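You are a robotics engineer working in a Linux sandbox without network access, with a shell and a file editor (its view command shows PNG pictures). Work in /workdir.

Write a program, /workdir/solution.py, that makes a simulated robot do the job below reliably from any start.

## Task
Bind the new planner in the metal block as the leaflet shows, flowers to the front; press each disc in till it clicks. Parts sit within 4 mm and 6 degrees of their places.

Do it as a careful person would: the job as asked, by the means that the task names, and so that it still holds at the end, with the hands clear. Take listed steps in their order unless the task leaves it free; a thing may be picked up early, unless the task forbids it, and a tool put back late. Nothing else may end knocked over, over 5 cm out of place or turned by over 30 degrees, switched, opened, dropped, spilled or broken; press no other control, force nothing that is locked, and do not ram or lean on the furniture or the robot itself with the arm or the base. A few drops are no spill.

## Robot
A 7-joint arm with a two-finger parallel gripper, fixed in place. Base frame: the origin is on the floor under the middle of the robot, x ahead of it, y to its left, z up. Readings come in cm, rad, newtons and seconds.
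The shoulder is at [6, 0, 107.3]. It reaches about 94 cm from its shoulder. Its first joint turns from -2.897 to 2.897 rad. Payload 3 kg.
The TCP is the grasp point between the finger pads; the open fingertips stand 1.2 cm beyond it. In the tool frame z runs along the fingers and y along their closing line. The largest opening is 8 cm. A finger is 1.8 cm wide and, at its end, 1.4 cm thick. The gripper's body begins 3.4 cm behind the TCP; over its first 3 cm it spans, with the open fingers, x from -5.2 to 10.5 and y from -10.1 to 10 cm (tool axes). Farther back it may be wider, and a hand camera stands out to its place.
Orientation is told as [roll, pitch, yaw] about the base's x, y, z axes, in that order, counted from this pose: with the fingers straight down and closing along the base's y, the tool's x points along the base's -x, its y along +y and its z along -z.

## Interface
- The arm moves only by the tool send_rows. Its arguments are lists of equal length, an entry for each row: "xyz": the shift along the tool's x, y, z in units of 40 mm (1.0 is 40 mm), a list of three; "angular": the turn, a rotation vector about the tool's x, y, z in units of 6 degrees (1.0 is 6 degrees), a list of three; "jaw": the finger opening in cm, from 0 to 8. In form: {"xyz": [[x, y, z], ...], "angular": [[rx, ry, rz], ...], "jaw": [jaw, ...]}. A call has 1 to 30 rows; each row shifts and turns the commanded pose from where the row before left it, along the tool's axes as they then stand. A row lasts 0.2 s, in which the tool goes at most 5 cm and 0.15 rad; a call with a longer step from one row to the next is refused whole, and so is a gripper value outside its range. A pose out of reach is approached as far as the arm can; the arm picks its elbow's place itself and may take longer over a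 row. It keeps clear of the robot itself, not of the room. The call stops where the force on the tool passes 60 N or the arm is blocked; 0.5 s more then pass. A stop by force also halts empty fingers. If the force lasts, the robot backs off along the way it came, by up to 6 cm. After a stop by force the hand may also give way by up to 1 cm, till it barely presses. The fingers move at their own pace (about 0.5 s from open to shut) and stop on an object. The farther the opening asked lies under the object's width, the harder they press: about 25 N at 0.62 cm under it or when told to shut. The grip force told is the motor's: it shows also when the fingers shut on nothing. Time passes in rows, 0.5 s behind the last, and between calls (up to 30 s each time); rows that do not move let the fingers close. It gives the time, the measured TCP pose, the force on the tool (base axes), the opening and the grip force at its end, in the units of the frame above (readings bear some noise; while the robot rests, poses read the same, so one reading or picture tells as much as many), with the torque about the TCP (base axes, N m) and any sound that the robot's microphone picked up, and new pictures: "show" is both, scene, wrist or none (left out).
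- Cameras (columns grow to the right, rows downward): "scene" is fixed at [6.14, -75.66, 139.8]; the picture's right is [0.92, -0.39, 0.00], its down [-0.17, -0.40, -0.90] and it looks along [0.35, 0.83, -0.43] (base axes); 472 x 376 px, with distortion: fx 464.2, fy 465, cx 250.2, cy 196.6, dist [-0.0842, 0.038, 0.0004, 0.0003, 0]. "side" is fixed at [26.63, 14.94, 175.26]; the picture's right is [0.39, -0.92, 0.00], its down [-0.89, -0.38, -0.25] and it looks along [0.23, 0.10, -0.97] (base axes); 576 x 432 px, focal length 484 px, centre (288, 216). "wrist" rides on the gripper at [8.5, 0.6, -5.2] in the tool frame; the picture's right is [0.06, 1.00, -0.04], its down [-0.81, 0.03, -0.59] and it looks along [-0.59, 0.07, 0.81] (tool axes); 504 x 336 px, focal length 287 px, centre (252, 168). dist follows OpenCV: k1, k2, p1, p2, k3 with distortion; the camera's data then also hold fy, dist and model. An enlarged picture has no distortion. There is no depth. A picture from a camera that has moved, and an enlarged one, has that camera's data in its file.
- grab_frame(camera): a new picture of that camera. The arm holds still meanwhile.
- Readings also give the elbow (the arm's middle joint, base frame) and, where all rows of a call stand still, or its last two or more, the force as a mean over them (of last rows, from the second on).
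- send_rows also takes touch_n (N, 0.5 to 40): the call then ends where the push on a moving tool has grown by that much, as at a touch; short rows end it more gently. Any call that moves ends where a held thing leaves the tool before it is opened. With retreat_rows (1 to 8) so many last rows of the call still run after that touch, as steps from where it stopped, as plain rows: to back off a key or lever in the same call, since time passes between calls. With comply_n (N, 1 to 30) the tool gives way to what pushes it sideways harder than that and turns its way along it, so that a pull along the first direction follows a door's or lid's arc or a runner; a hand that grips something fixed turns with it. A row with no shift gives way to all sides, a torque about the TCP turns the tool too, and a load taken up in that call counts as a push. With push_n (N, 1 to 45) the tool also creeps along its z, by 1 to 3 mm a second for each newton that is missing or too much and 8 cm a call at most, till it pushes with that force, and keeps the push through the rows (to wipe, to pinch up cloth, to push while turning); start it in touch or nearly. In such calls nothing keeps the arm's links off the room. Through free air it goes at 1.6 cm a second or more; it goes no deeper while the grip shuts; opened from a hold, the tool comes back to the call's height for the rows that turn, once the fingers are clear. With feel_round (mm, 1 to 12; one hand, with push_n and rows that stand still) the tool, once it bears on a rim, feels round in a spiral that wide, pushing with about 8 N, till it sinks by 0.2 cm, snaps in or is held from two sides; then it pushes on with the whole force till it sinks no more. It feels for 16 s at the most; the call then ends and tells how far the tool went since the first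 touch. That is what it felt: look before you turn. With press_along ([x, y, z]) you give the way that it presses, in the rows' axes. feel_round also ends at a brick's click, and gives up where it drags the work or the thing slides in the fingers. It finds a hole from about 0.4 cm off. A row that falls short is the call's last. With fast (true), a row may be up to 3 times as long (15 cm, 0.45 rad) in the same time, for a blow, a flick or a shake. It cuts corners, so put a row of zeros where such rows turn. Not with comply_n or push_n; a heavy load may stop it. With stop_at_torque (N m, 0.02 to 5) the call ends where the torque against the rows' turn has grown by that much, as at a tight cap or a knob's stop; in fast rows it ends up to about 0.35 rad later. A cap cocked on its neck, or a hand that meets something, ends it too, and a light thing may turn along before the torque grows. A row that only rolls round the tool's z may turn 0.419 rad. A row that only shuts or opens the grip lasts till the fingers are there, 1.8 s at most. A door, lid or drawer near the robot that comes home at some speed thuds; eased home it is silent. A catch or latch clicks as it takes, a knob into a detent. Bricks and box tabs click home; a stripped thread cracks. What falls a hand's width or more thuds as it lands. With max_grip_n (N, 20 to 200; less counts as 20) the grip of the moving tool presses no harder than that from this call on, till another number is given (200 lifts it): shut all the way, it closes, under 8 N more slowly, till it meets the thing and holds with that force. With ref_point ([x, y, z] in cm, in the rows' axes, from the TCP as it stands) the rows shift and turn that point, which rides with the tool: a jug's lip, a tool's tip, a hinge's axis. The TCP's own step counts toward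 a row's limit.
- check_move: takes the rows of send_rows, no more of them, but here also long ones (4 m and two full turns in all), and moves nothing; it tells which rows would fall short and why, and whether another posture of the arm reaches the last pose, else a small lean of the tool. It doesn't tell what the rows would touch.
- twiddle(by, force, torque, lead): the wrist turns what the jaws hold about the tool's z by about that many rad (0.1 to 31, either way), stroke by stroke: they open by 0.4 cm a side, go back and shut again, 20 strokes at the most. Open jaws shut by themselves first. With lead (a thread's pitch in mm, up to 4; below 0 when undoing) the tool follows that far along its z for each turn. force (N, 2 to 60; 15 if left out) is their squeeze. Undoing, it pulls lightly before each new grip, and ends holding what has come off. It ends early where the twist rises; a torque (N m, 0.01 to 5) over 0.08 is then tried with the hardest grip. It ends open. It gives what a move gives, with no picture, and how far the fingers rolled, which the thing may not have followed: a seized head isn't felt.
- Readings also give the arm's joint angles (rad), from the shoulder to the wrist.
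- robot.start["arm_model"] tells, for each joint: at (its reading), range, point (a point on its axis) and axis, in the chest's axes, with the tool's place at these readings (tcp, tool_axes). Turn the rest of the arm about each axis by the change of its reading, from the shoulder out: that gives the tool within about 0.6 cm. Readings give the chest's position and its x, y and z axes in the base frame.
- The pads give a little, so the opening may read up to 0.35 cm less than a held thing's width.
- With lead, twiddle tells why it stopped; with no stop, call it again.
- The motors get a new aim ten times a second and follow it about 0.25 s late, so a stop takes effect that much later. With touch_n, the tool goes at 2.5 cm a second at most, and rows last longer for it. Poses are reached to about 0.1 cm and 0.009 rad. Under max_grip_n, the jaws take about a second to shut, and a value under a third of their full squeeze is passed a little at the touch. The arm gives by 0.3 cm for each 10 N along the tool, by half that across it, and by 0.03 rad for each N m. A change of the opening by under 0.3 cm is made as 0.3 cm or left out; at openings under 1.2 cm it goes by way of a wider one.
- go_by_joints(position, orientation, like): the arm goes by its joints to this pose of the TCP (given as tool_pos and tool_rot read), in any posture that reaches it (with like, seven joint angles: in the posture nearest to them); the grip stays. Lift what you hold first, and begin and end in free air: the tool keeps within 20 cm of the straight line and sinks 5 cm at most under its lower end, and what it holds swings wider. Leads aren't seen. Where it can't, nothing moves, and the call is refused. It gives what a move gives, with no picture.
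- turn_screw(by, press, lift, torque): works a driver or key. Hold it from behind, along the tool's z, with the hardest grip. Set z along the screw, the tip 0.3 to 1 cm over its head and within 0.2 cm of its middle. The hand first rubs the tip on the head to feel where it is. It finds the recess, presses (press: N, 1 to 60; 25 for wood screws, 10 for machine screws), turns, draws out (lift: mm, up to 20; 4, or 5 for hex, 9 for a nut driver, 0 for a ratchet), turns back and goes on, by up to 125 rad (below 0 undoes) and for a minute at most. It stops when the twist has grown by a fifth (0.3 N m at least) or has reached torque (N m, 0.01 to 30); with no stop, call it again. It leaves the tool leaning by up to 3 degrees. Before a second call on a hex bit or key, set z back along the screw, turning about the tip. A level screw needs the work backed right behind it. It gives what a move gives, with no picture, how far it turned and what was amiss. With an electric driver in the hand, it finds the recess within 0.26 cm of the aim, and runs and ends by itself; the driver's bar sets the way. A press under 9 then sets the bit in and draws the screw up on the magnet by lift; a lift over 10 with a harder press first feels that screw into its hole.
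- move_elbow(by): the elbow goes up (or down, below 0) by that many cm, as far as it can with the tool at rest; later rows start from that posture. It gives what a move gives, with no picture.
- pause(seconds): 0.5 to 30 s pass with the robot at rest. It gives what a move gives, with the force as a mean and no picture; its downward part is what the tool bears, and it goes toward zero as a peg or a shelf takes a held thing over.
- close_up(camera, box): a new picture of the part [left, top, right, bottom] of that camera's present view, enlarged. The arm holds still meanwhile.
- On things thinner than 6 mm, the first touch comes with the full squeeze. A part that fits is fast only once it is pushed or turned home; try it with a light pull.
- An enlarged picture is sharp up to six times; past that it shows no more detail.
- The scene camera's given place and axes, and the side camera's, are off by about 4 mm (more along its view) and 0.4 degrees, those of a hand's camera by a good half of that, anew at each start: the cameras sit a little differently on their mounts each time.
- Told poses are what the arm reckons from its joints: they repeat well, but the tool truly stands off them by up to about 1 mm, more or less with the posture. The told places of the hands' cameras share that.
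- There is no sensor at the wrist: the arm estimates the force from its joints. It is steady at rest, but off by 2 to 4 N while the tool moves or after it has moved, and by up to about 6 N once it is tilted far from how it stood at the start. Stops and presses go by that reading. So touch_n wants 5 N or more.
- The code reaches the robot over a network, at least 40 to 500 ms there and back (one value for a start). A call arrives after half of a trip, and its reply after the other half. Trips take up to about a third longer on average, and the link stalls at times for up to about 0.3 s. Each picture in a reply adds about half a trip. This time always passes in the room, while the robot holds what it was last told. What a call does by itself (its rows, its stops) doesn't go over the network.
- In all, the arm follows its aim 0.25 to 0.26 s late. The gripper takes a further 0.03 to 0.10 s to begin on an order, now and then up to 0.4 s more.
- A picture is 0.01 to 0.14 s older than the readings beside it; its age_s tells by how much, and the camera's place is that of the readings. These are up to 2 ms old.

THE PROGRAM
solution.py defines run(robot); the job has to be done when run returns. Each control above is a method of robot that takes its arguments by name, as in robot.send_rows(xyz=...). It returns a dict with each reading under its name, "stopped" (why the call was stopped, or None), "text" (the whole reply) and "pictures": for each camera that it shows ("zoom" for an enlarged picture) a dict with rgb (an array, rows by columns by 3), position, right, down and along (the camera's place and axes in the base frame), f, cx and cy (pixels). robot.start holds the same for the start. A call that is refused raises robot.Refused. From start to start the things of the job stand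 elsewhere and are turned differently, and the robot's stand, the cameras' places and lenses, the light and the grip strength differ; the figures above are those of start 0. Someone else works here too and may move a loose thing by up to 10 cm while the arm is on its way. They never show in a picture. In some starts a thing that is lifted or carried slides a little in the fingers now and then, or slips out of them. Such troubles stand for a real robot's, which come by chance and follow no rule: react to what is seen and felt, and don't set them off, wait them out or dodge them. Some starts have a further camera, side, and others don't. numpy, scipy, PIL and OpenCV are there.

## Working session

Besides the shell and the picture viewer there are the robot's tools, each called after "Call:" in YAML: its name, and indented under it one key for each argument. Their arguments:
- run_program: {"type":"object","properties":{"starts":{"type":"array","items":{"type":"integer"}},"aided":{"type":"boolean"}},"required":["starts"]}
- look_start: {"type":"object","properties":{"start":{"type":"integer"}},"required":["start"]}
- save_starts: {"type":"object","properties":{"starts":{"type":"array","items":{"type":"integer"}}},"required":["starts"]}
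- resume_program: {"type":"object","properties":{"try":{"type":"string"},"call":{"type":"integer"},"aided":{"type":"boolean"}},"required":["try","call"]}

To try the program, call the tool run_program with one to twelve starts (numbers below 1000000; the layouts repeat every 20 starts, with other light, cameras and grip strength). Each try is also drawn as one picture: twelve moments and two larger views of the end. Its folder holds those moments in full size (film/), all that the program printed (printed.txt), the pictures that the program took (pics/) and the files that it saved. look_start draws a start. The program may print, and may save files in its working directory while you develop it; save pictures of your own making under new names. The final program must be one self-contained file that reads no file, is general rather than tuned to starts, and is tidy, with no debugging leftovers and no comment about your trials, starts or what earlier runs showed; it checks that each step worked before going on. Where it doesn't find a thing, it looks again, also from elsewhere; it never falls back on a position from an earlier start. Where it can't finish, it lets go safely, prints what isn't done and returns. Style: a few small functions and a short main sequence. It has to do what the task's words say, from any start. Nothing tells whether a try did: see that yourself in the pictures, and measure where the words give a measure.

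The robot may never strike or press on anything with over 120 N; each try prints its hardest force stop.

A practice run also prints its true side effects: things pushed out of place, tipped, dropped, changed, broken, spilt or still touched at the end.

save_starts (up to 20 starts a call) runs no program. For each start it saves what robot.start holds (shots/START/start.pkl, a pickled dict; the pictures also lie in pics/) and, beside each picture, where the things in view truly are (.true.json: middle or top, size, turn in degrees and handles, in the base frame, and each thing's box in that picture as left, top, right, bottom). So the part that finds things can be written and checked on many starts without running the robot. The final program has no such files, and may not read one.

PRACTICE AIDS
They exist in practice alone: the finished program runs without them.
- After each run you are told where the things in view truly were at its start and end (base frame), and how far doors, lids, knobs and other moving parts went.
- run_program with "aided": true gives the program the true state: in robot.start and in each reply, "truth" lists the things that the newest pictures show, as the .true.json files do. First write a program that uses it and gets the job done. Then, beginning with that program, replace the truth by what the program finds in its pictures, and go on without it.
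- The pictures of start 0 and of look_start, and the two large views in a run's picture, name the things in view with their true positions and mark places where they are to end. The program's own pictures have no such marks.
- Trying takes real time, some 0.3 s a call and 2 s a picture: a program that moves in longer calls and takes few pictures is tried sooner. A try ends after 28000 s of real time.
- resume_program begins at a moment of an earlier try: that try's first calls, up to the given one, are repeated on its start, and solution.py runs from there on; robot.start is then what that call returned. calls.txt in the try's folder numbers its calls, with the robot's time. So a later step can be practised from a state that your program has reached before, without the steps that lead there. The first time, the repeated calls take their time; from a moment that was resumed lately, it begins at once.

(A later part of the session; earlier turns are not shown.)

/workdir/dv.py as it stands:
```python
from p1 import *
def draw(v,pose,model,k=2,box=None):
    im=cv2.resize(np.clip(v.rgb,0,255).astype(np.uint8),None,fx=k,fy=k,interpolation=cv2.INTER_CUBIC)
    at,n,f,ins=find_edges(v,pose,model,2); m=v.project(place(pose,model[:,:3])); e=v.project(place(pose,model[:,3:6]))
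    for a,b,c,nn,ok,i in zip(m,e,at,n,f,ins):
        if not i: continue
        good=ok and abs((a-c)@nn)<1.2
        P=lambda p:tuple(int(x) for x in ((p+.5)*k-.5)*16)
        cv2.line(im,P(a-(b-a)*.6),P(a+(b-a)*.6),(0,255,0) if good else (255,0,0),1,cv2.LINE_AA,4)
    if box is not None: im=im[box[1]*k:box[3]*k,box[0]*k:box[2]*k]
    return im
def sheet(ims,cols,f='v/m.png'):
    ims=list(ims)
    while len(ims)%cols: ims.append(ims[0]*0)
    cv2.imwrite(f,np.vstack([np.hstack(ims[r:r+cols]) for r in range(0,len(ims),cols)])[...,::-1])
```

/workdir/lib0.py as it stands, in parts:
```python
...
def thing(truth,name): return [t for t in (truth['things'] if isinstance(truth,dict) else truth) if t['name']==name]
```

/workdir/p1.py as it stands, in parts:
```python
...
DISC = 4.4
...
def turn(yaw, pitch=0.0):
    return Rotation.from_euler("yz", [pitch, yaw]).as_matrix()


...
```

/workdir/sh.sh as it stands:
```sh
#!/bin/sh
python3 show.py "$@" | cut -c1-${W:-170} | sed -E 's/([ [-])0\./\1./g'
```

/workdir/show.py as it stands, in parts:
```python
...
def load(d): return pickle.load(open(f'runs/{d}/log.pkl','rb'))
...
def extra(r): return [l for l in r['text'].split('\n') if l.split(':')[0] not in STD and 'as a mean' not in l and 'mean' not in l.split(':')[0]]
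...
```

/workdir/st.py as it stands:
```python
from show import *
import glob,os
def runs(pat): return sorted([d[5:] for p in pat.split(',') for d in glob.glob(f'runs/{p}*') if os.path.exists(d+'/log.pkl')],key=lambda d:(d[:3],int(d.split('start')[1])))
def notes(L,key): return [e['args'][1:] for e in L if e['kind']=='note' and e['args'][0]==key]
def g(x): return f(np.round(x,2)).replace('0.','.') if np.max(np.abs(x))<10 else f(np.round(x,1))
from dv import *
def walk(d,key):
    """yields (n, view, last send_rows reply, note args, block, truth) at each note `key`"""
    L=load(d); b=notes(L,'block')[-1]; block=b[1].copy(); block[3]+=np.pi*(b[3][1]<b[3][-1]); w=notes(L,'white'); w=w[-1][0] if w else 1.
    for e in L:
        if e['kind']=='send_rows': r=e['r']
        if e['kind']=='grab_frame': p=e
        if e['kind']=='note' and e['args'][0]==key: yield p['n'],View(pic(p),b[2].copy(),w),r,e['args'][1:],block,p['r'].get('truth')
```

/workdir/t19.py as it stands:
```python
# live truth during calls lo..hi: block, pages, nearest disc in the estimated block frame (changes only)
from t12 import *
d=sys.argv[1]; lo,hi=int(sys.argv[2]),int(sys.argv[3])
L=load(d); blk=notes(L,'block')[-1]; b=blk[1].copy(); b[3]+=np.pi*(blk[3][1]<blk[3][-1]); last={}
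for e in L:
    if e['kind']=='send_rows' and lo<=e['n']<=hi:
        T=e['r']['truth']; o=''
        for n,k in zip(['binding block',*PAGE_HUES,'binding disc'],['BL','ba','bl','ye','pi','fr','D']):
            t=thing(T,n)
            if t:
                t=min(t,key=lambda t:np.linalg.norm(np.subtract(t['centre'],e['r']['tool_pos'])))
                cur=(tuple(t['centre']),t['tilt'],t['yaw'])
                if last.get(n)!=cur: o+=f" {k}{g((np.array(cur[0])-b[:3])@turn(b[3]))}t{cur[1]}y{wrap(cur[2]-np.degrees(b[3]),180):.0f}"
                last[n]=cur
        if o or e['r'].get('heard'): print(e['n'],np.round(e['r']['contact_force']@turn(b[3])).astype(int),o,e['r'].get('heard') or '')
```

Call:
run_program:
  starts: [340,341,342,343,344,345,346,347,348,349,350,351]
  aided: true

```text
start 340: the program ran to its end; ended at 689 s after 430 calls; force stops 0; side effects: none; picture: runs/049_start340/film.png
truly, at the start (base frame, cm): binding block middle [47.8, 27.5, 76.8], turned 27.0 degrees; front cover middle [49.0, 51.5, 81.1], turned -71.0 degrees; pink section middle [56.7, 54.2, 80.7], turned 109.0 degrees; yellow section middle [41.6, 49.0, 80.7], turned 109.0 degrees; blue section middle [52.9, 52.9, 80.7], turned 109.0 degrees; back cover middle [45.2, 50.2, 81.1], turned -71.0 degrees; binding disc middle [61.3, 9.8, 77.0], turned -124.0 degrees; binding disc middle [57.8, 4.7, 77.0], turned -124.0 degrees; binding disc middle [59.5, 7.2, 77.0], turned -124.0 degrees; binding disc middle [52.5, -3.0, 77.0], turned -124.0 degrees; binding disc middle [54.3, -0.5, 77.0], turned -124.0 degrees; binding disc middle [50.8, -5.6, 77.0], turned -126.0 degrees; binding disc middle [56.0, 2.1, 77.0], turned -124.0 degrees; page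 rack middle [49.1, 51.6, 76.0], turned -71.0 degrees
truly, at the end (base frame, cm): binding block middle [47.8, 27.5, 76.8], turned 27.0 degrees; front cover middle [48.4, 26.1, 81.1], turned 27.0 degrees; pink section middle [48.1, 26.8, 81.4], turned 27.0 degrees; yellow section middle [47.7, 27.6, 81.4], turned 27.0 degrees; blue section middle [47.4, 28.2, 81.4], turned 27.0 degrees; back cover middle [47.1, 28.8, 81.1], turned -153.0 degrees; binding disc middle [54.5, 31.0, 88.2], turned 27.0 degrees; binding disc middle [52.2, 29.9, 88.2], turned 27.0 degrees; binding disc middle [50.0, 28.7, 88.2], turned 27.0 degrees; binding disc middle [47.7, 27.6, 88.2], turned 27.0 degrees; binding disc middle [40.9, 24.1, 88.2], turned 28.0 degrees; binding disc middle [43.2, 25.3, 88.2], turned 27.0 degrees; binding disc middle [45.5, 26.4, 88.2], turned 27.0 degrees; page rack middle [49.1, 51.5, 76.0], turned -71.0 degrees

start 341: the program ran to its end; ended at 704 s after 471 calls; force stops 0; side effects: none; picture: runs/049_start341/film.png
truly, at the start (base frame, cm): binding block middle [55.2, 35.2, 75.7], turned 113.0 degrees; front cover middle [30.8, 53.2, 79.8], turned -59.0 degrees; pink section middle [40.8, 59.2, 79.5], turned 121.0 degrees; yellow section middle [37.5, 57.2, 79.5], turned 121.0 degrees; blue section middle [27.7, 51.3, 79.5], turned 121.0 degrees; back cover middle [34.1, 55.2, 79.8], turned -59.0 degrees; binding disc middle [55.5, 1.4, 75.9], turned 104.0 degrees; binding disc middle [53.7, 7.1, 75.9], turned -75.0 degrees; binding disc middle [51.3, 15.7, 75.9], turned -75.0 degrees; binding disc middle [54.7, 4.3, 75.9], turned -73.0 degrees; binding disc middle [50.5, 18.5, 75.9], turned 106.0 degrees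; binding disc middle [52.2, 12.8, 75.9], turned -75.0 degrees; binding disc middle [52.9, 10.0, 75.9], turned -75.0 degrees; disc rack middle [53.0, 10.0, 74.2], turned -75.0 degrees
truly, at the end (base frame, cm): binding block middle [55.2, 35.2, 75.7], turned 113.0 degrees; front cover middle [56.7, 35.9, 79.8], turned 113.0 degrees; pink section middle [55.9, 35.5, 80.1], turned 113.0 degrees; yellow section middle [55.2, 35.2, 80.1], turned 113.0 degrees; blue section middle [54.5, 34.9, 80.1], turned 113.0 degrees; back cover middle [53.9, 34.6, 79.8], turned -67.0 degrees; binding disc middle [58.1, 28.5, 86.6], turned 114.0 degrees; binding disc middle [55.2, 35.2, 86.6], turned -67.0 degrees; binding disc middle [54.3, 37.4, 86.6], turned -66.0 degrees; binding disc middle [57.1, 30.7, 86.6], turned -66.0 degrees; binding disc middle [52.3, 41.9, 86.6], turned 114.0 degrees; binding disc middle [53.3, 39.6, 86.6], turned -66.0 degrees; binding disc middle [56.2, 32.9, 86.6], turned -67.0 degrees; leaflet middle [72.0, 56.6, 87.5], turned -55.0 degrees; disc rack middle [53.0, 10.0, 74.2], turned -74.0 degrees
The front cover: it slipped from the fingers.
A red disc: it slipped from the fingers.

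start 342: the program ran to its end; ended at 764 s after 430 calls; force stops 0; side effects: none; picture: runs/049_start342/film.png
truly, at the start (base frame, cm): binding block middle [38.2, 48.1, 76.1], turned 12.0 degrees; front cover middle [24.2, 74.8, 80.6], turned -10.0 degrees; pink section middle [22.7, 66.7, 80.2], turned -10.0 degrees; yellow section middle [25.7, 83.3, 80.2], turned -10.0 degrees; blue section middle [25.0, 79.1, 80.2], turned 170.0 degrees; back cover middle [23.4, 70.7, 80.6], turned -10.0 degrees; binding disc middle [62.9, 39.3, 76.3], turned -74.0 degrees; binding disc middle [66.5, 26.7, 76.3], turned -74.0 degrees; binding disc middle [63.8, 36.1, 76.3], turned -74.0 degrees; binding disc middle [67.3, 23.5, 76.3], turned -74.0 degrees; binding disc middle [64.7, 33.0, 76.3], turned -74.0 degrees; binding disc middle [68.2, 20.4, 76.3], turned -74.0 degrees; binding disc middle [65.6, 29.8, 76.3], turned -74.0 degrees; disc rack middle [65.4, 29.8, 74.4], turned -74.0 degrees
truly, at the end (base frame, cm): binding block middle [38.2, 48.1, 76.1], turned 12.0 degrees; front cover middle [38.4, 46.5, 80.6], turned 12.0 degrees; pink section middle [38.3, 47.3, 81.0], turned -168.0 degrees; yellow section middle [38.1, 48.2, 81.0], turned -168.0 degrees; blue section middle [37.9, 49.0, 81.0], turned 12.0 degrees; back cover middle [37.7, 49.8, 80.6], turned -168.0 degrees; binding disc middle [46.0, 49.8, 88.1], turned 12.0 degrees; binding disc middle [43.4, 49.3, 88.1], turned 12.0 degrees; binding disc middle [40.8, 48.7, 88.1], turned 12.0 degrees; binding disc middle [38.1, 48.2, 88.1], turned 12.0 degrees; binding disc middle [35.5, 47.6, 88.1], turned 13.0 degrees; binding disc middle [32.9, 47.1, 88.1], turned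 12.0 degrees; binding disc middle [30.3, 46.5, 88.1], turned 12.0 degrees; page rack middle [24.2, 73.9, 75.2], turned -11.0 degrees

start 343: the program ran to its end; ended at 1406 s after 676 calls; force stops 1, the hardest at 278 N; side effects: bind disc0 on the floor; picture: runs/049_start343/film.png
truly, at the start (base frame, cm): binding block middle [30.1, 75.0, 76.0], turned 173.0 degrees; front cover middle [-0.9, 67.6, 80.2], turned 0.0 degrees; pink section middle [-0.9, 71.6, 79.9], turned 0.0 degrees; yellow section middle [-0.8, 75.5, 79.9], turned 0.0 degrees; blue section middle [-1.0, 59.9, 79.9], turned 180.0 degrees; back cover middle [-0.9, 63.7, 80.2], turned 0.0 degrees; binding disc middle [35.4, 52.8, 76.2], turned 176.0 degrees; binding disc middle [41.4, 52.4, 76.2], turned 176.0 degrees; binding disc middle [38.4, 52.6, 76.2], turned 176.0 degrees; binding disc middle [50.4, 51.8, 76.2], turned 176.0 degrees; binding disc middle [47.4, 52.0, 76.2], turned -2.0 degrees; binding disc middle [44.4, 52.2, 76.2], turned -4.0 degrees; binding disc middle [53.4, 51.6, 76.2], turned -4.0 degrees; disc rack middle [44.4, 52.2, 74.5], turned -4.0 degrees
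truly, at the end (base frame, cm): binding block middle [30.1, 75.0, 76.0], turned 173.0 degrees; front cover middle [30.3, 76.5, 80.2], turned 173.0 degrees; pink section middle [30.2, 75.8, 80.6], turned -7.0 degrees; yellow section middle [30.1, 75.0, 80.6], turned -7.0 degrees; blue section middle [30.0, 74.2, 80.6], turned 173.0 degrees; back cover middle [29.9, 73.4, 80.2], turned -7.0 degrees; binding disc middle [14.9, 3.7, -0.2], turned -90.0 degrees; binding disc middle [25.2, 75.6, 87.1], turned 173.0 degrees; binding disc middle [31.3, 84.1, 73.8], turned 43.0 degrees; binding disc middle [35.0, 74.4, 87.1], turned 173.0 degrees; binding disc middle [32.6, 74.7, 87.1], turned -7.0 degrees; binding disc middle [30.1, 75.0, 87.1], turned -7.0 degrees; binding disc middle [37.5, 74.1, 87.1], turned -7.0 degrees; leaflet middle [33.5, 99.8, 87.8], turned 5.0 degrees; disc rack middle [44.4, 52.2, 74.5], turned -4.0 degrees; page rack middle [-0.9, 67.6, 75.3], turned 0.0 degrees
Stopped: a disc did not click in. Not done: red disc.

start 344: the program ran to its end; ended at 753 s after 420 calls; force stops 0; side effects: none; picture: runs/049_start344/film.png
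truly, at the start (base frame, cm): binding block middle [26.6, 49.0, 75.7], turned -153.0 degrees; front cover middle [16.2, 66.5, 79.9], turned -98.0 degrees; pink section middle [20.3, 66.0, 79.6], turned 82.0 degrees; yellow section middle [8.5, 67.6, 79.6], turned 82.0 degrees; blue section middle [24.2, 65.5, 79.6], turned 82.0 degrees; back cover middle [12.3, 67.0, 79.9], turned -98.0 degrees; binding disc middle [53.2, 25.8, 75.9], turned 160.0 degrees; binding disc middle [44.7, 29.3, 75.9], turned -22.0 degrees; binding disc middle [41.8, 30.5, 75.9], turned 155.0 degrees; binding disc middle [39.0, 31.7, 75.9], turned 158.0 degrees; binding disc middle [50.3, 27.0, 75.9], turned -22.0 degrees; binding disc middle [56.0, 24.7, 75.9], turned 158.0 degrees; binding disc middle [47.5, 28.2, 75.9], turned 158.0 degrees; page rack middle [16.3, 66.5, 74.9], turned -98.0 degrees
truly, at the end (base frame, cm): binding block middle [26.6, 49.1, 75.7], turned -153.0 degrees; front cover middle [25.9, 50.5, 79.9], turned -153.0 degrees; pink section middle [26.2, 49.8, 80.3], turned 27.0 degrees; yellow section middle [26.6, 49.1, 80.3], turned 27.0 degrees; blue section middle [26.9, 48.4, 80.3], turned 27.0 degrees; back cover middle [27.3, 47.7, 79.9], turned -153.0 degrees; binding disc middle [33.3, 52.5, 87.0], turned -153.0 degrees; binding disc middle [26.6, 49.1, 87.0], turned 27.0 degrees; binding disc middle [19.9, 45.7, 87.0], turned -153.0 degrees; binding disc middle [22.1, 46.8, 87.0], turned -153.0 degrees; binding disc middle [28.8, 50.2, 87.0], turned 27.0 degrees; binding disc middle [31.0, 51.4, 87.0], turned -153.0 degrees; binding disc middle [24.3, 48.0, 87.0], turned -153.0 degrees; page rack middle [16.2, 66.5, 74.9], turned -98.0 degrees

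start 345: the program ran to its end; ended at 590 s after 410 calls; force stops 0; side effects: none; picture: runs/049_start345/film.png
truly, at the start (base frame, cm): binding block middle [33.1, 43.6, 75.6], turned 44.0 degrees; front cover middle [6.4, 63.6, 80.1], turned -60.0 degrees; pink section middle [17.2, 69.9, 79.8], turned 120.0 degrees; yellow section middle [2.7, 61.4, 79.8], turned 120.0 degrees; blue section middle [13.6, 67.8, 79.8], turned 120.0 degrees; back cover middle [10.1, 65.7, 80.1], turned -60.0 degrees; binding disc middle [42.8, 29.8, 75.8], turned -34.0 degrees; binding disc middle [53.6, 22.6, 75.8], turned -34.0 degrees; binding disc middle [45.5, 28.0, 75.8], turned -34.0 degrees; binding disc middle [56.3, 20.8, 75.8], turned -34.0 degrees; binding disc middle [48.2, 26.2, 75.8], turned -34.0 degrees; binding disc middle [59.0, 19.0, 75.8], turned -34.0 degrees; binding disc middle [50.9, 24.4, 75.8], turned -34.0 degrees; disc rack middle [50.8, 24.3, 74.0], turned -34.0 degrees
truly, at the end (base frame, cm): binding block middle [33.1, 43.6, 75.6], turned 44.0 degrees; front cover middle [34.3, 42.5, 80.1], turned 44.0 degrees; pink section middle [33.8, 43.1, 80.5], turned 44.0 degrees; yellow section middle [33.2, 43.7, 80.5], turned 44.0 degrees; blue section middle [32.6, 44.3, 80.5], turned 44.0 degrees; back cover middle [32.0, 44.9, 80.1], turned -136.0 degrees; binding disc middle [38.9, 49.3, 87.6], turned 44.0 degrees; binding disc middle [37.0, 47.4, 87.6], turned 44.0 degrees; binding disc middle [35.1, 45.6, 87.6], turned 44.0 degrees; binding disc middle [33.2, 43.7, 87.6], turned 44.0 degrees; binding disc middle [31.3, 41.8, 87.6], turned 45.0 degrees; binding disc middle [29.4, 40.0, 87.6], turned 44.0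 degrees; binding disc middle [27.5, 38.1, 87.6], turned 45.0 degrees; page rack middle [10.1, 65.8, 74.8], turned -59.0 degrees; leaflet middle [46.4, 78.0, 87.3], turned -44.0 degrees

start 346: the program ran to its end; ended at 822 s after 479 calls; force stops 0; side effects: none; picture: runs/049_start346/film.png
truly, at the start (base frame, cm): binding block middle [65.0, 3.2, 75.7], turned 73.0 degrees; front cover middle [79.2, 27.4, 79.8], turned -105.0 degrees; pink section middle [83.0, 26.4, 79.5], turned -105.0 degrees; yellow section middle [71.8, 29.4, 79.5], turned 75.0 degrees; blue section middle [86.8, 25.4, 79.5], turned -105.0 degrees; back cover middle [75.4, 28.4, 79.8], turned -105.0 degrees; binding disc middle [66.3, -22.9, 75.9], turned 87.0 degrees; binding disc middle [65.6, -34.9, 75.9], turned 87.0 degrees; binding disc middle [65.2, -40.9, 75.9], turned 87.0 degrees; binding disc middle [65.4, -37.9, 75.9], turned 87.0 degrees; binding disc middle [66.1, -25.9, 75.9], turned 87.0 degrees; binding disc middle [65.9, -28.9, 75.9], turned 87.0 degrees; binding disc middle [65.7, -31.9, 75.9], turned 87.0 degrees
truly, at the end (base frame, cm): binding block middle [65.0, 3.3, 75.7], turned 73.0 degrees; front cover middle [66.5, 2.8, 79.8], turned 73.0 degrees; pink section middle [65.7, 3.0, 80.2], turned -107.0 degrees; yellow section middle [65.0, 3.2, 80.2], turned 73.0 degrees; blue section middle [64.2, 3.5, 80.2], turned -107.0 degrees; back cover middle [63.4, 3.7, 79.8], turned -107.0 degrees; binding disc middle [67.1, 10.3, 86.8], turned 73.0 degrees; binding disc middle [65.0, 3.2, 86.8], turned 74.0 degrees; binding disc middle [62.8, -3.9, 86.8], turned 74.0 degrees; binding disc middle [63.5, -1.5, 86.8], turned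 74.0 degrees; binding disc middle [65.7, 5.6, 86.8], turned 73.0 degrees; binding disc middle [66.4, 8.0, 86.8], turned 73.0 degrees; binding disc middle [64.3, 0.9, 86.8], turned 74.0 degrees; leaflet middle [99.7, -11.8, 86.4], turned -83.0 degrees; page rack middle [78.4, 28.6, 74.9], turned -100.0 degrees
The front cover: it slipped from the fingers.
A red disc: it slipped from the fingers.

start 347: the program ran to its end; ended at 785 s after 429 calls; force stops 0; side effects: none; picture: runs/049_start347/film.png
truly, at the start (base frame, cm): binding block middle [20.1, 47.7, 75.5], turned 142.0 degrees; front cover middle [-3.7, 77.3, 79.5], turned -40.0 degrees; pink section middle [1.2, 83.1, 79.2], turned 140.0 degrees; yellow section middle [-1.2, 80.2, 79.2], turned 140.0 degrees; blue section middle [-8.5, 71.6, 79.2], turned 140.0 degrees; back cover middle [-6.1, 74.4, 79.5], turned -40.0 degrees; binding disc middle [41.9, 31.0, 75.7], turned 102.0 degrees; binding disc middle [39.6, 42.4, 75.7], turned -78.0 degrees; binding disc middle [41.3, 33.8, 75.7], turned 102.0 degrees; binding disc middle [39.0, 45.2, 75.7], turned 102.0 degrees; binding disc middle [40.7, 36.7, 75.7], turned 104.0 degrees; binding disc middle [40.2, 39.5, 75.7], turned -78.0 degrees; binding disc middle [38.4, 48.1, 75.7], turned -78.0 degrees
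truly, at the end (base frame, cm): binding block middle [20.1, 47.7, 75.5], turned 142.0 degrees; front cover middle [21.0, 48.8, 79.5], turned 142.0 degrees; pink section middle [20.5, 48.3, 79.8], turned 142.0 degrees; yellow section middle [20.1, 47.7, 79.8], turned 142.0 degrees; blue section middle [19.6, 47.0, 79.8], turned 142.0 degrees; back cover middle [19.2, 46.6, 79.5], turned -38.0 degrees; binding disc middle [25.7, 43.4, 86.2], turned 142.0 degrees; binding disc middle [20.1, 47.7, 86.2], turned -38.0 degrees; binding disc middle [22.0, 46.3, 86.2], turned 143.0 degrees; binding disc middle [16.3, 50.6, 86.2], turned 142.0 degrees; binding disc middle [18.2, 49.2, 86.2], turned 143.0 degrees; binding disc middle [23.9, 44.8, 86.2], turned -37.0 degrees; binding disc middle [14.4, 52.1, 86.2], turned -38.0 degrees; disc rack middle [40.2, 39.5, 74.0], turned -78.0 degrees; leaflet middle [35.5, 86.7, 87.2], turned -24.0 degrees

start 348: the program ran to its end; ended at 778 s after 444 calls; force stops 0; side effects: none; picture: runs/049_start348/film.png
truly, at the start (base frame, cm): binding block middle [39.4, 57.0, 77.4], turned -134.0 degrees; front cover middle [20.3, 75.8, 81.6], turned -41.0 degrees; pink section middle [15.2, 70.0, 81.3], turned 139.0 degrees; yellow section middle [22.9, 78.8, 81.3], turned -41.0 degrees; blue section middle [25.5, 81.8, 81.3], turned -41.0 degrees; back cover middle [17.7, 72.8, 81.6], turned -41.0 degrees; binding disc middle [57.9, 36.3, 77.6], turned 1.0 degrees; binding disc middle [60.9, 36.4, 77.6], turned 1.0 degrees; binding disc middle [73.0, 36.5, 77.6], turned 1.0 degrees; binding disc middle [70.0, 36.5, 77.6], turned -179.0 degrees; binding disc middle [66.9, 36.5, 77.6], turned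 1.0 degrees; binding disc middle [54.8, 36.3, 77.6], turned -179.0 degrees; binding disc middle [63.9, 36.4, 77.6], turned -179.0 degrees
truly, at the end (base frame, cm): binding block middle [39.4, 57.0, 77.4], turned -134.0 degrees; front cover middle [38.3, 58.2, 81.6], turned -134.0 degrees; pink section middle [38.9, 57.7, 82.0], turned 46.0 degrees; yellow section middle [39.5, 57.1, 82.0], turned -134.0 degrees; blue section middle [40.1, 56.5, 82.0], turned -134.0 degrees; back cover middle [40.6, 56.0, 81.6], turned -134.0 degrees; binding disc middle [34.3, 51.7, 88.6], turned 46.0 degrees; binding disc middle [39.5, 57.1, 88.6], turned 46.0 degrees; binding disc middle [44.7, 62.4, 88.6], turned 46.0 degrees; binding disc middle [43.0, 60.7, 88.6], turned -134.0 degrees; binding disc middle [41.2, 58.9, 88.6], turned 46.0 degrees; binding disc middle [36.0, 53.5, 88.6], turned -134.0 degrees; binding disc middle [37.8, 55.3, 88.6], turned -134.0 degrees; page rack middle [20.6, 75.8, 76.6], turned -42.0 degrees

start 349: the program ran to its end; ended at 725 s after 431 calls; force stops 0; side effects: none; picture: runs/049_start349/film.png
truly, at the start (base frame, cm): binding block middle [70.9, 35.0, 75.6], turned -127.0 degrees; front cover middle [52.0, 65.0, 79.9], turned -78.0 degrees; pink section middle [60.0, 66.7, 79.5], turned 102.0 degrees; yellow section middle [56.1, 65.8, 79.5], turned 102.0 degrees; blue section middle [44.2, 63.3, 79.5], turned 102.0 degrees; back cover middle [48.0, 64.1, 79.9], turned -78.0 degrees; binding disc middle [74.9, 14.3, 75.8], turned -81.0 degrees; binding disc middle [76.9, 1.9, 75.8], turned -81.0 degrees; binding disc middle [75.4, 11.2, 75.8], turned -81.0 degrees; binding disc middle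 [77.9, -4.3, 75.8], turned -81.0 degrees; binding disc middle [77.4, -1.2, 75.8], turned -82.0 degrees; binding disc middle [75.9, 8.1, 75.8], turned -79.0 degrees; binding disc middle [76.4, 5.0, 75.8], turned -81.0 degrees; disc rack middle [76.5, 5.0, 73.9], turned -81.0 degrees
truly, at the end (base frame, cm): binding block middle [70.9, 35.0, 75.6], turned -127.0 degrees; front cover middle [69.6, 35.9, 79.9], turned -127.0 degrees; pink section middle [70.2, 35.4, 80.3], turned 53.0 degrees; yellow section middle [70.9, 34.9, 80.3], turned 53.0 degrees; blue section middle [71.5, 34.5, 80.3], turned 53.0 degrees; back cover middle [72.2, 34.0, 79.9], turned -127.0 degrees; binding disc middle [66.2, 28.8, 87.1], turned 53.0 degrees; binding disc middle [70.9, 34.9, 87.1], turned 53.0 degrees; binding disc middle [69.3, 32.9, 87.1], turned 53.0 degrees; binding disc middle [74.0, 39.0, 87.1], turned 52.0 degrees; binding disc middle [75.5, 41.1, 87.1], turned 53.0 degrees; binding disc middle [67.8, 30.8, 87.1], turned 53.0 degrees; binding disc middle [72.4, 37.0, 87.1], turned 53.0 degrees; leaflet middle [92.3, 47.1, 86.7], turned -83.0 degrees; page rack middle [51.2, 64.7, 74.7], turned -78.0 degrees

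start 350: the program ran to its end; ended at 662 s after 453 calls; force stops 0; side effects: none; picture: runs/049_start350/film.png
truly, at the start (base frame, cm): binding block middle [50.9, 48.6, 77.0], turned 7.0 degrees; front cover middle [36.7, 68.9, 81.5], turned -59.0 degrees; pink section middle [44.0, 73.3, 81.1], turned 121.0 degrees; yellow section middle [40.4, 71.1, 81.1], turned -59.0 degrees; blue section middle [29.6, 64.7, 81.1], turned -59.0 degrees; back cover middle [33.1, 66.8, 81.5], turned -59.0 degrees; binding disc middle [69.2, 45.4, 77.2], turned -69.0 degrees; binding disc middle [73.8, 33.3, 77.2], turned -69.0 degrees; binding disc middle [70.3, 42.3, 77.2], turned -69.0 degrees; binding disc middle [75.0, 30.2, 77.2], turned -69.0 degrees; binding disc middle [71.5, 39.3, 77.2], turned -69.0 degrees; binding disc middle [76.1, 27.2, 77.2], turned -70.0 degrees; binding disc middle [72.7, 36.3, 77.2], turned -69.0 degrees; page rack middle [36.8, 69.0, 76.2], turned -59.0 degrees
truly, at the end (base frame, cm): binding block middle [50.9, 48.6, 77.0], turned 7.0 degrees; front cover middle [51.1, 46.9, 81.5], turned 7.0 degrees; pink section middle [51.1, 47.8, 81.9], turned 7.0 degrees; yellow section middle [51.0, 48.6, 81.9], turned -173.0 degrees; blue section middle [50.8, 49.4, 81.9], turned -173.0 degrees; back cover middle [50.8, 50.1, 81.5], turned -173.0 degrees; binding disc middle [58.9, 49.5, 88.9], turned 7.0 degrees; binding disc middle [56.2, 49.2, 88.9], turned 7.0 degrees; binding disc middle [53.6, 48.9, 88.9], turned 7.0 degrees; binding disc middle [51.0, 48.6, 88.9], turned 7.0 degrees; binding disc middle [48.3, 48.2, 88.9], turned 7.0 degrees; binding disc middle [45.7, 47.9, 88.9], turned 7.0 degrees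; binding disc middle [43.1, 47.6, 88.9], turned 7.0 degrees; page rack middle [36.4, 68.8, 76.2], turned -60.0 degrees; leaflet middle [72.4, 72.8, 86.9], turned -56.0 degrees

start 351: the program ran to its end; ended at 754 s after 421 calls; force stops 0; side effects: none; picture: runs/049_start351/film.png
truly, at the start (base frame, cm): binding block middle [51.2, 44.6, 76.9], turned -42.0 degrees; front cover middle [25.7, 60.4, 81.2], turned -63.0 degrees; pink section middle [33.0, 64.2, 80.9], turned 117.0 degrees; yellow section middle [18.5, 56.8, 80.9], turned 117.0 degrees; blue section middle [29.4, 62.3, 80.9], turned 117.0 degrees; back cover middle [22.1, 58.6, 81.2], turned -63.0 degrees; binding disc middle [46.5, 23.2, 77.1], turned -44.0 degrees; binding disc middle [55.6, 14.5, 77.1], turned -44.0 degrees; binding disc middle [48.8, 21.1, 77.1], turned -44.0 degrees; binding disc middle [53.4, 16.7, 77.1], turned -44.0 degrees; binding disc middle [51.1, 18.9, 77.1], turned -44.0 degrees; binding disc middle [60.2, 10.1, 77.1], turned -44.0 degrees; binding disc middle [57.9, 12.3, 77.1], turned -45.0 degrees; page rack middle [25.8, 60.5, 76.0], turned -63.0 degrees
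truly, at the end (base frame, cm): binding block middle [51.2, 44.6, 76.9], turned -42.0 degrees; front cover middle [50.1, 43.4, 81.2], turned -42.0 degrees; pink section middle [50.7, 44.0, 81.6], turned 138.0 degrees; yellow section middle [51.2, 44.6, 81.6], turned 138.0 degrees; blue section middle [51.8, 45.2, 81.6], turned 138.0 degrees; back cover middle [52.4, 45.9, 81.2], turned -42.0 degrees; binding disc middle [57.0, 39.4, 88.5], turned -42.0 degrees; binding disc middle [51.2, 44.6, 88.5], turned -42.0 degrees; binding disc middle [53.1, 42.9, 88.5], turned -42.0 degrees; binding disc middle [55.1, 41.1, 88.5], turned -41.0 degrees; binding disc middle [49.3, 46.3, 88.5], turned -42.0 degrees; binding disc middle [47.4, 48.0, 88.5], turned -42.0 degrees; binding disc middle [45.5, 49.8, 88.5], turned -42.0 degrees; leaflet middle [77.6, 56.1, 87.4], turned -37.0 degrees; page rack middle [25.7, 60.5, 76.0], turned -63.0 degrees
```

```bash
cd /workdir; python3 - <<'E'
from st import *
L=load('049_start343'); n=0; o=''
for e in L:
    n=e.get('n',n)
    if n<215: continue
    if e['kind']=='note':
        a=e['args']
        if a[0]=='DISC': o+=f'\n{n} DISC {a[1]} {a[2]:.1f}:'
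        if a[0]=='fingertips': o+=f'\n  {n} tips:'
        if a[0]=='touch': o+=f' T{g(a[2])}'
        if a[0]=='load': o+=f'L{a[1]:.0f}'
        if a[0]=='rolled': o+=f' roll{a[2]:.2f}'
    elif 'r' in e:
        r=e['r']
        if r.get('heard'): o+=f" <{r['heard']}@{n}>"
        if r.get('stopped') and 'as was asked' not in r['stopped']: o+=f" STOP@{n} {r['stopped'][:200]} {extra(r)}"
print(o)
E
```

```text
215 DISC gold -7.6: roll0.02 <snap@242> T[.01 -.05 -.02]
244 DISC gold -2.5: roll-0.17 <snap@272> T[.02 -.11 -.02]
274 DISC gold 2.5: roll-0.20 <snap@302> T[-. -. -.01]
304 DISC gold 7.6: roll-0.14 <snap@330> T[.04 -.11 .19]
332 DISC red -5.1: roll-0.23 <snap@366> T[.02 -.02 .23]
368 DISC red 0.0: roll0.05 <snap@396> T[.01 . .04] <pop@397>
  398 tips: T[.02 -.02 .17]L30 <snap@403>
404 DISC red 5.1: roll-0.13 T[.03 .04 -.04]L28 T[-.07 -.06 -.02]L40 T[.01 .06 -.14] <snap, pop@454> STOP@454 stopped in row 3: the force on the tool passed its limit at 278 N (the readings are from after the stop); the commanded pose is now the measured one ['heard: snap, pop', 'stopped in row 3: the force on the tool passed its limit at 278 N (the readings are from after the stop); the commanded pose is now the measured one']L1 <pop, thud@455>
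  457 tips: T[.02 -.02 .17] <snap@461>L28
  463 tips: T[.03 -.07 .23]L29 <pop@468> T[-.03 -.05 .22]L27 T[-.06 -.12 .24]L28 T[.01 .03 -.89]
  483 tips: T[.01 -.05 .24]L30 T[-.02 -.05 .23]L27 T[.04 -.13 .25]L27 T[.03 -.03 -.82]
  504 tips: T[-.05 -.07 .21]L28 T[-.05 -.06 .21]L28 T[.05 -.06 .24]L29 T[.03 -.01 -.81]
  525 tips: T[. -.13 .22]L29 T[.02 -.09 .22]L26 T[.01 -.01 .26]L27 T[.02 -.04 -.79]
  547 tips: T[-. -.05 .21]L31 T[.01 -.1 .22]L28 T[-.05 -.08 .25]L26 T[-.08 -.05 -.87]
  570 tips: T[.01 .04 .22]L29 T[-.01 -.08 .21]L27 T[.02 .03 .25]L26 T[-.03 -.07 -.9]
  605 tips: T[-.07 -.06 .21]L28 T[-.03 -.06 .24]L26 T[-. -.07 .25]L28 T[.04 -.02 -.89]
  628 tips: T[.01 -.07 .21]L28 T[-.02 -.06 .23]L27 T[.01 -.08 .24]L27 T[.02 .04 -.87]
  650 tips: T[-.05 -.11 .23]L28 T[.02 -.09 .22]L28 T[.03 -.02 .26]L28 T[.12 -.01 -.74]
```

```bash
cd /workdir && W=125 ./sh.sh 049_start343 424 456 full; python3 t19.py 049_start343 424 456; python3 - <<'E'
from st import *
from lib0 import thing
L=load('049_start343'); blk=notes(L,'block')[-1]; b=blk[1].copy(); b[3]+=np.pi*(blk[3][1]<blk[3][-1])
for e in L:
    if e.get('n') in (396,397,403,440,453,454,455):
        print(e['n'],[g((np.array(t['centre'])-b[:3])@turn(b[3])) for t in thing(e['r']['truth'],'binding disc')])
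    if e.get('n') in (453,454): print(e['r']['joint angles'],e['kw'] if e['n']==454 else '')
E
```

```text
424   > 853.1 [41.43, 52.1, 102.32] [.002, .002, 1.504] F [1.2, -.9, -.3] w .39 []
425   > 855.1 [30.26, 69.89, 102.3] [-.002, .0, 1.443] F [.4, -1.3, -1.7] w .39 []
426    grab_frame
426 check block .8 [-.023 .02 .] .
427   > 857.1 [25.31, 75.52, 102.41] [-.003, -.004, 1.443] F [.1, -.2, -.5] w .39 []
428   > 858.7 [25.27, 75.4, 92.68] [.0, -.002, 1.445] F [-1.1, -.2, -.8] w .39 []
429   > 860.1 [25.18, 75.48, 91.23] [-.002, .0, 1.445] F [-.2, .3, 1.1] w .39 []
430   > 861.2 [25.32, 75.56, 91.35] [.0, .0, 1.445] F [.3, .2, .2] w .39 []
431   > 862.5 [25.27, 75.49, 91.4] [.0, .0, 1.445] F [.6, .5, -1.0] w .39 []
431 settled [.003 .001 -.035] -.001
432   > 867.9 [25.23, 75.46, 88.73] [.0, .002, 1.445] F [-2.1, -.2, .3] w .39 ["stopped in row 22: the force on the tool
432 touch False [.034 .042 -.035]
433   > 869.5 [25.22, 75.37, 88.7] [-.002, -.018, 1.447] F [-2.5, -3.5, 28.5] w .39 []
433 load 28.5
434   > 871.0 [25.24, 75.47, 88.73] [.0, .002, 1.447] F [-1.5, -2.2, 2.0] w .39 []
434 press False 0 28
435   > 872.6 [25.28, 75.56, 91.37] [-.002, .0, 1.445] F [-1.4, -1.1, -2.1] w .39 []
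436   > 873.8 [25.32, 75.5, 91.32] [.005, .0, 1.44] F [-1.2, -1.4, -1.5] w .39 []
437   > 875.0 [25.32, 75.5, 91.32] [.005, .0, 1.44] F [-1.1, -1.5, -1.3] w .39 []
438   > 876.2 [25.15, 75.41, 91.41] [.005, .0, 1.448] F [.4, -.4, -.4] w .39 []
439   > 877.5 [25.31, 75.54, 91.34] [.005, -.002, 1.44] F [-.6, -.8, .0] w .39 []
439 settled [-.056 .025 .025] .004
440   > 882.9 [25.36, 75.56, 88.75] [.005, .007, 1.448] F [-.8, .4, 1.3] w .39 ["stopped in row 22: the force on the too
440 touch False [-.072 -.064 -.015]
441   > 884.5 [25.34, 75.53, 88.65] [.002, -.025, 1.45] F [-.6, .1, 39.6] w .43 []
441 load 39.6
442   > 886.1 [25.35, 75.58, 88.62] [.005, .007, 1.449] F [.0, .1, 1.4] w .39 []
442 press False 0 40
443   > 887.7 [25.22, 75.53, 91.41] [-.004, .0, 1.44] F [1.5, -.3, .3] w .39 []
444   > 889.1 [25.2, 75.33, 91.33] [-.004, .0, 1.44] F [1.0, -.1, .1] w .39 []
445   > 890.3 [25.31, 75.4, 91.38] [-.004, .0, 1.449] F [.2, -1.4, 1.0] w .39 []
446   > 891.4 [25.29, 75.4, 91.38] [-.004, .0, 1.449] F [.3, -1.2, .9] w .39 []
447   > 892.6 [25.29, 75.4, 91.38] [-.003, .0, 1.44] F [.7, -1.6, .5] w .39 []
448   > 894.0 [25.16, 75.32, 91.37] [-.003, .0, 1.44] F [.6, -2.0, .4] w .39 []
449   > 895.1 [25.32, 75.39, 91.36] [-.004, .0, 1.449] F [-.4, -2.1, -.4] w .39 []
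450   > 896.3 [25.17, 75.42, 91.36] [-.004, .0, 1.449] F [-.5, -2.0, -.2] w .39 []
451   > 897.5 [25.27, 75.31, 91.36] [-.004, .0, 1.44] F [.0, -.4, .1] w .39 []
452   > 898.6 [25.24, 75.4, 91.33] [-.004, .0, 1.44] F [.2, -.3, .7] w .39 []
452 settled [.065 .032 .005] .004
453   > 904.2 [25.26, 75.43, 88.63] [.005, .0, 1.449] F [1.1, .5, 3.0] w .39 ["stopped in row 23: the force on the tool c
453 touch False [.011 .064 -.135]
454   > 906.0 [25.28, 75.36, 88.33] [.007, -.03, 1.456] F [.3, -2.2, .6] w .43 ['heard: snap, pop', 'stopped in row 3: t
454 load .6
455   > 907.6 [25.31, 75.45, 88.38] [.002, -.033, 1.452] F [.4, -2.7, .0] w .43 ['heard: pop, thud']
455 press True .12 48
456   > 909.2 [25.31, 75.44, 88.37] [.002, -.031, 1.452] F [.2, -2.3, .6] w 1.01 []
424 [-1  1  0]  BL[.08 -.1 -2.18]t0y0 ba[.11 1.31 2.02]t0y0 bl[.08 .7 2.42]t0y0 ye[.1 -.2 2.42]t2y0 pi[.09 -.91 2.42]t0y0 fr[.08 -1.62 2.02]t0y0 D[-14. 21.1 22.5]t4y3 
425 [-1  1 -2]  D[-0.7 4.9 22.5]t4y0 
427 [0 0 0]  D[5. -0.1 22.6]t4y0 
428 [ 1  0 -1]  D[5. 0. 12.9]t4y0 
429 [0 0 1]  D[5.1 -0.1 11.4]t4y0 
430 [0 0 0]  D[5. -0.1 11.5]t4y0 
431 [-1 -1 -1]  D[5. 0. 11.6]t4y0 
432 [2 0 0]  D[5.01 .02 8.92]t4y0 
433 [ 2  4 28]  ye[.11 -.3 2.32]t2y0 D[5. .12 8.92]t5y0 
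434 [1 2 2]  ye[.1 -.2 2.42]t2y0 D[5.01 .02 8.92]t4y0 
435 [ 1  1 -2]  D[5. -0.1 11.6]t4y0 
436 [ 1  2 -2]  D[5. -0.1 11.5]t4y0 
438 [0 0 0]  D[5.1 0. 11.6]t4y0 
439 [0 1 0]  D[5. -0.1 11.5]t4y0 
440 [1 0 1]  fr[.09 -1.71 2.02]t1y0 D[4.92 -.09 8.92]t3y0 
441 [ 1  0 40]  ye[.1 -.2 2.32]t2y0 D[4.92 -.09 8.92]t6y0 
442 [0 0 1]  ye[.1 -.2 2.42]t2y0 D[4.93 -.19 8.92]t5y0 
443 [-2  0  0]  ye[-. -.21 2.42]t2y0 D[5. -0.1 11.7]t6y0 
444 [-1  0  0]  D[5. 0.1 11.6]t5y0 
445 [0 1 1]  D[5. 0. 11.7]t5y0 
448 [-1  2  0]  D[5.1 0.1 11.7]t5y0 
449 [0 2 0]  D[5. 0. 11.6]t5y0 
450 [0 2 0]  D[5.1 0. 11.6]t5y0 
451 [0 0 0]  D[5. 0.1 11.6]t5y0 
452 [0 0 1]  D[5. 0. 11.6]t5y0 
453 [-1 -1  3]  D[5.01 .02 8.92]t6y0 
454 [-1  2  1]  ba[.08 1.51 2.02]t2y0 ye[.1 -.2 2.72]t1y-1 fr[.08 -1.62 2.02]t0y0 D[5.05 -.28 9.32]t11y0 snap, pop
455 [-1  3  0]  ye[.08 -.1 2.42]t1y0 D[4.96 -.39 9.32]t11y0 pop, thud
456 [0 2 1]  ye[-. -.21 2.42]t1y-1 D[4.97 -.49 8.92]t9y0 
396 ['[7.45 -.17 8.92]', '[-14. 21. -2.]', '[2.5 -.1 8.92]', '[-4.85 -.13 8.92]', '[-2.43 -.12 8.92]', '[.08 -.1 8.92]', '[-7.37 -.14 8.92]']
397 ['[7.54 -.06 8.92]', '[-14. 21. -2.]', '[2.5 -.1 8.92]', '[-4.85 -.13 8.92]', '[-2.43 -.12 8.92]', '[.12 -.4 8.92]', '[-7.37 -.14 8.92]']
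403 ['[7.48 -.37 8.92]', '[-14. 21. -2.]', '[2.54 -.39 8.92]', '[-4.83 -.32 8.92]', '[-2.4 -.42 8.92]', '[.04 -.51 8.92]', '[-7.34 -.34 8.92]']
440 ['[7.49 -.47 8.92]', '[4.92 -.09 8.92]', '[2.55 -.49 8.92]', '[-4.91 -.44 8.92]', '[-2.4 -.42 8.92]', '[.04 -.51 8.92]', '[-7.33 -.44 8.92]']
453 ['[7.49 -.47 8.92]', '[5.01 .02 8.92]', '[2.55 -.49 8.92]', '[-4.91 -.44 8.92]', '[-2.4 -.42 8.92]', '[.04 -.51 8.92]', '[-7.33 -.44 8.92]']
[1.428, 0.986, -0.185, 1.03, 0.176, 1.14, -0.199] 
454 ['[7.59 .35 9.22]', '[5.05 -.28 9.32]', '[2.52 -.2 9.32]', '[-4.84 -.23 9.32]', '[-2.42 -.22 9.32]', '[.1 -.2 9.32]', '[-7.37 -.14 9.32]']
[1.424, 0.958, -0.173, 1.093, 0.173, 1.075, -0.211] {'xyz': [[0.05950763166012624, 0.00622514832154105, 0.2891549455645638], [0.05950763166012634, 0.006225148321541931, 0.28915494556456384], [0.059507631660122705, 0.006225148321541463, 0.28915494556456733]], 'angular': [[0.0, 0.0, 0.0], [0.0, 0.0, 0.0], [0.0, 0.0, 0.0]], 'jaw': [0.0, 0.0, 0.0]}
455 ['[6.7 69.7 -71.5]', '[4.96 -.39 9.32]', '[2.53 -.29 8.92]', '[-4.84 -.23 8.92]', '[-2.42 -.22 8.92]', '[.1 -.2 8.92]', '[-7.36 -.24 8.92]']
```

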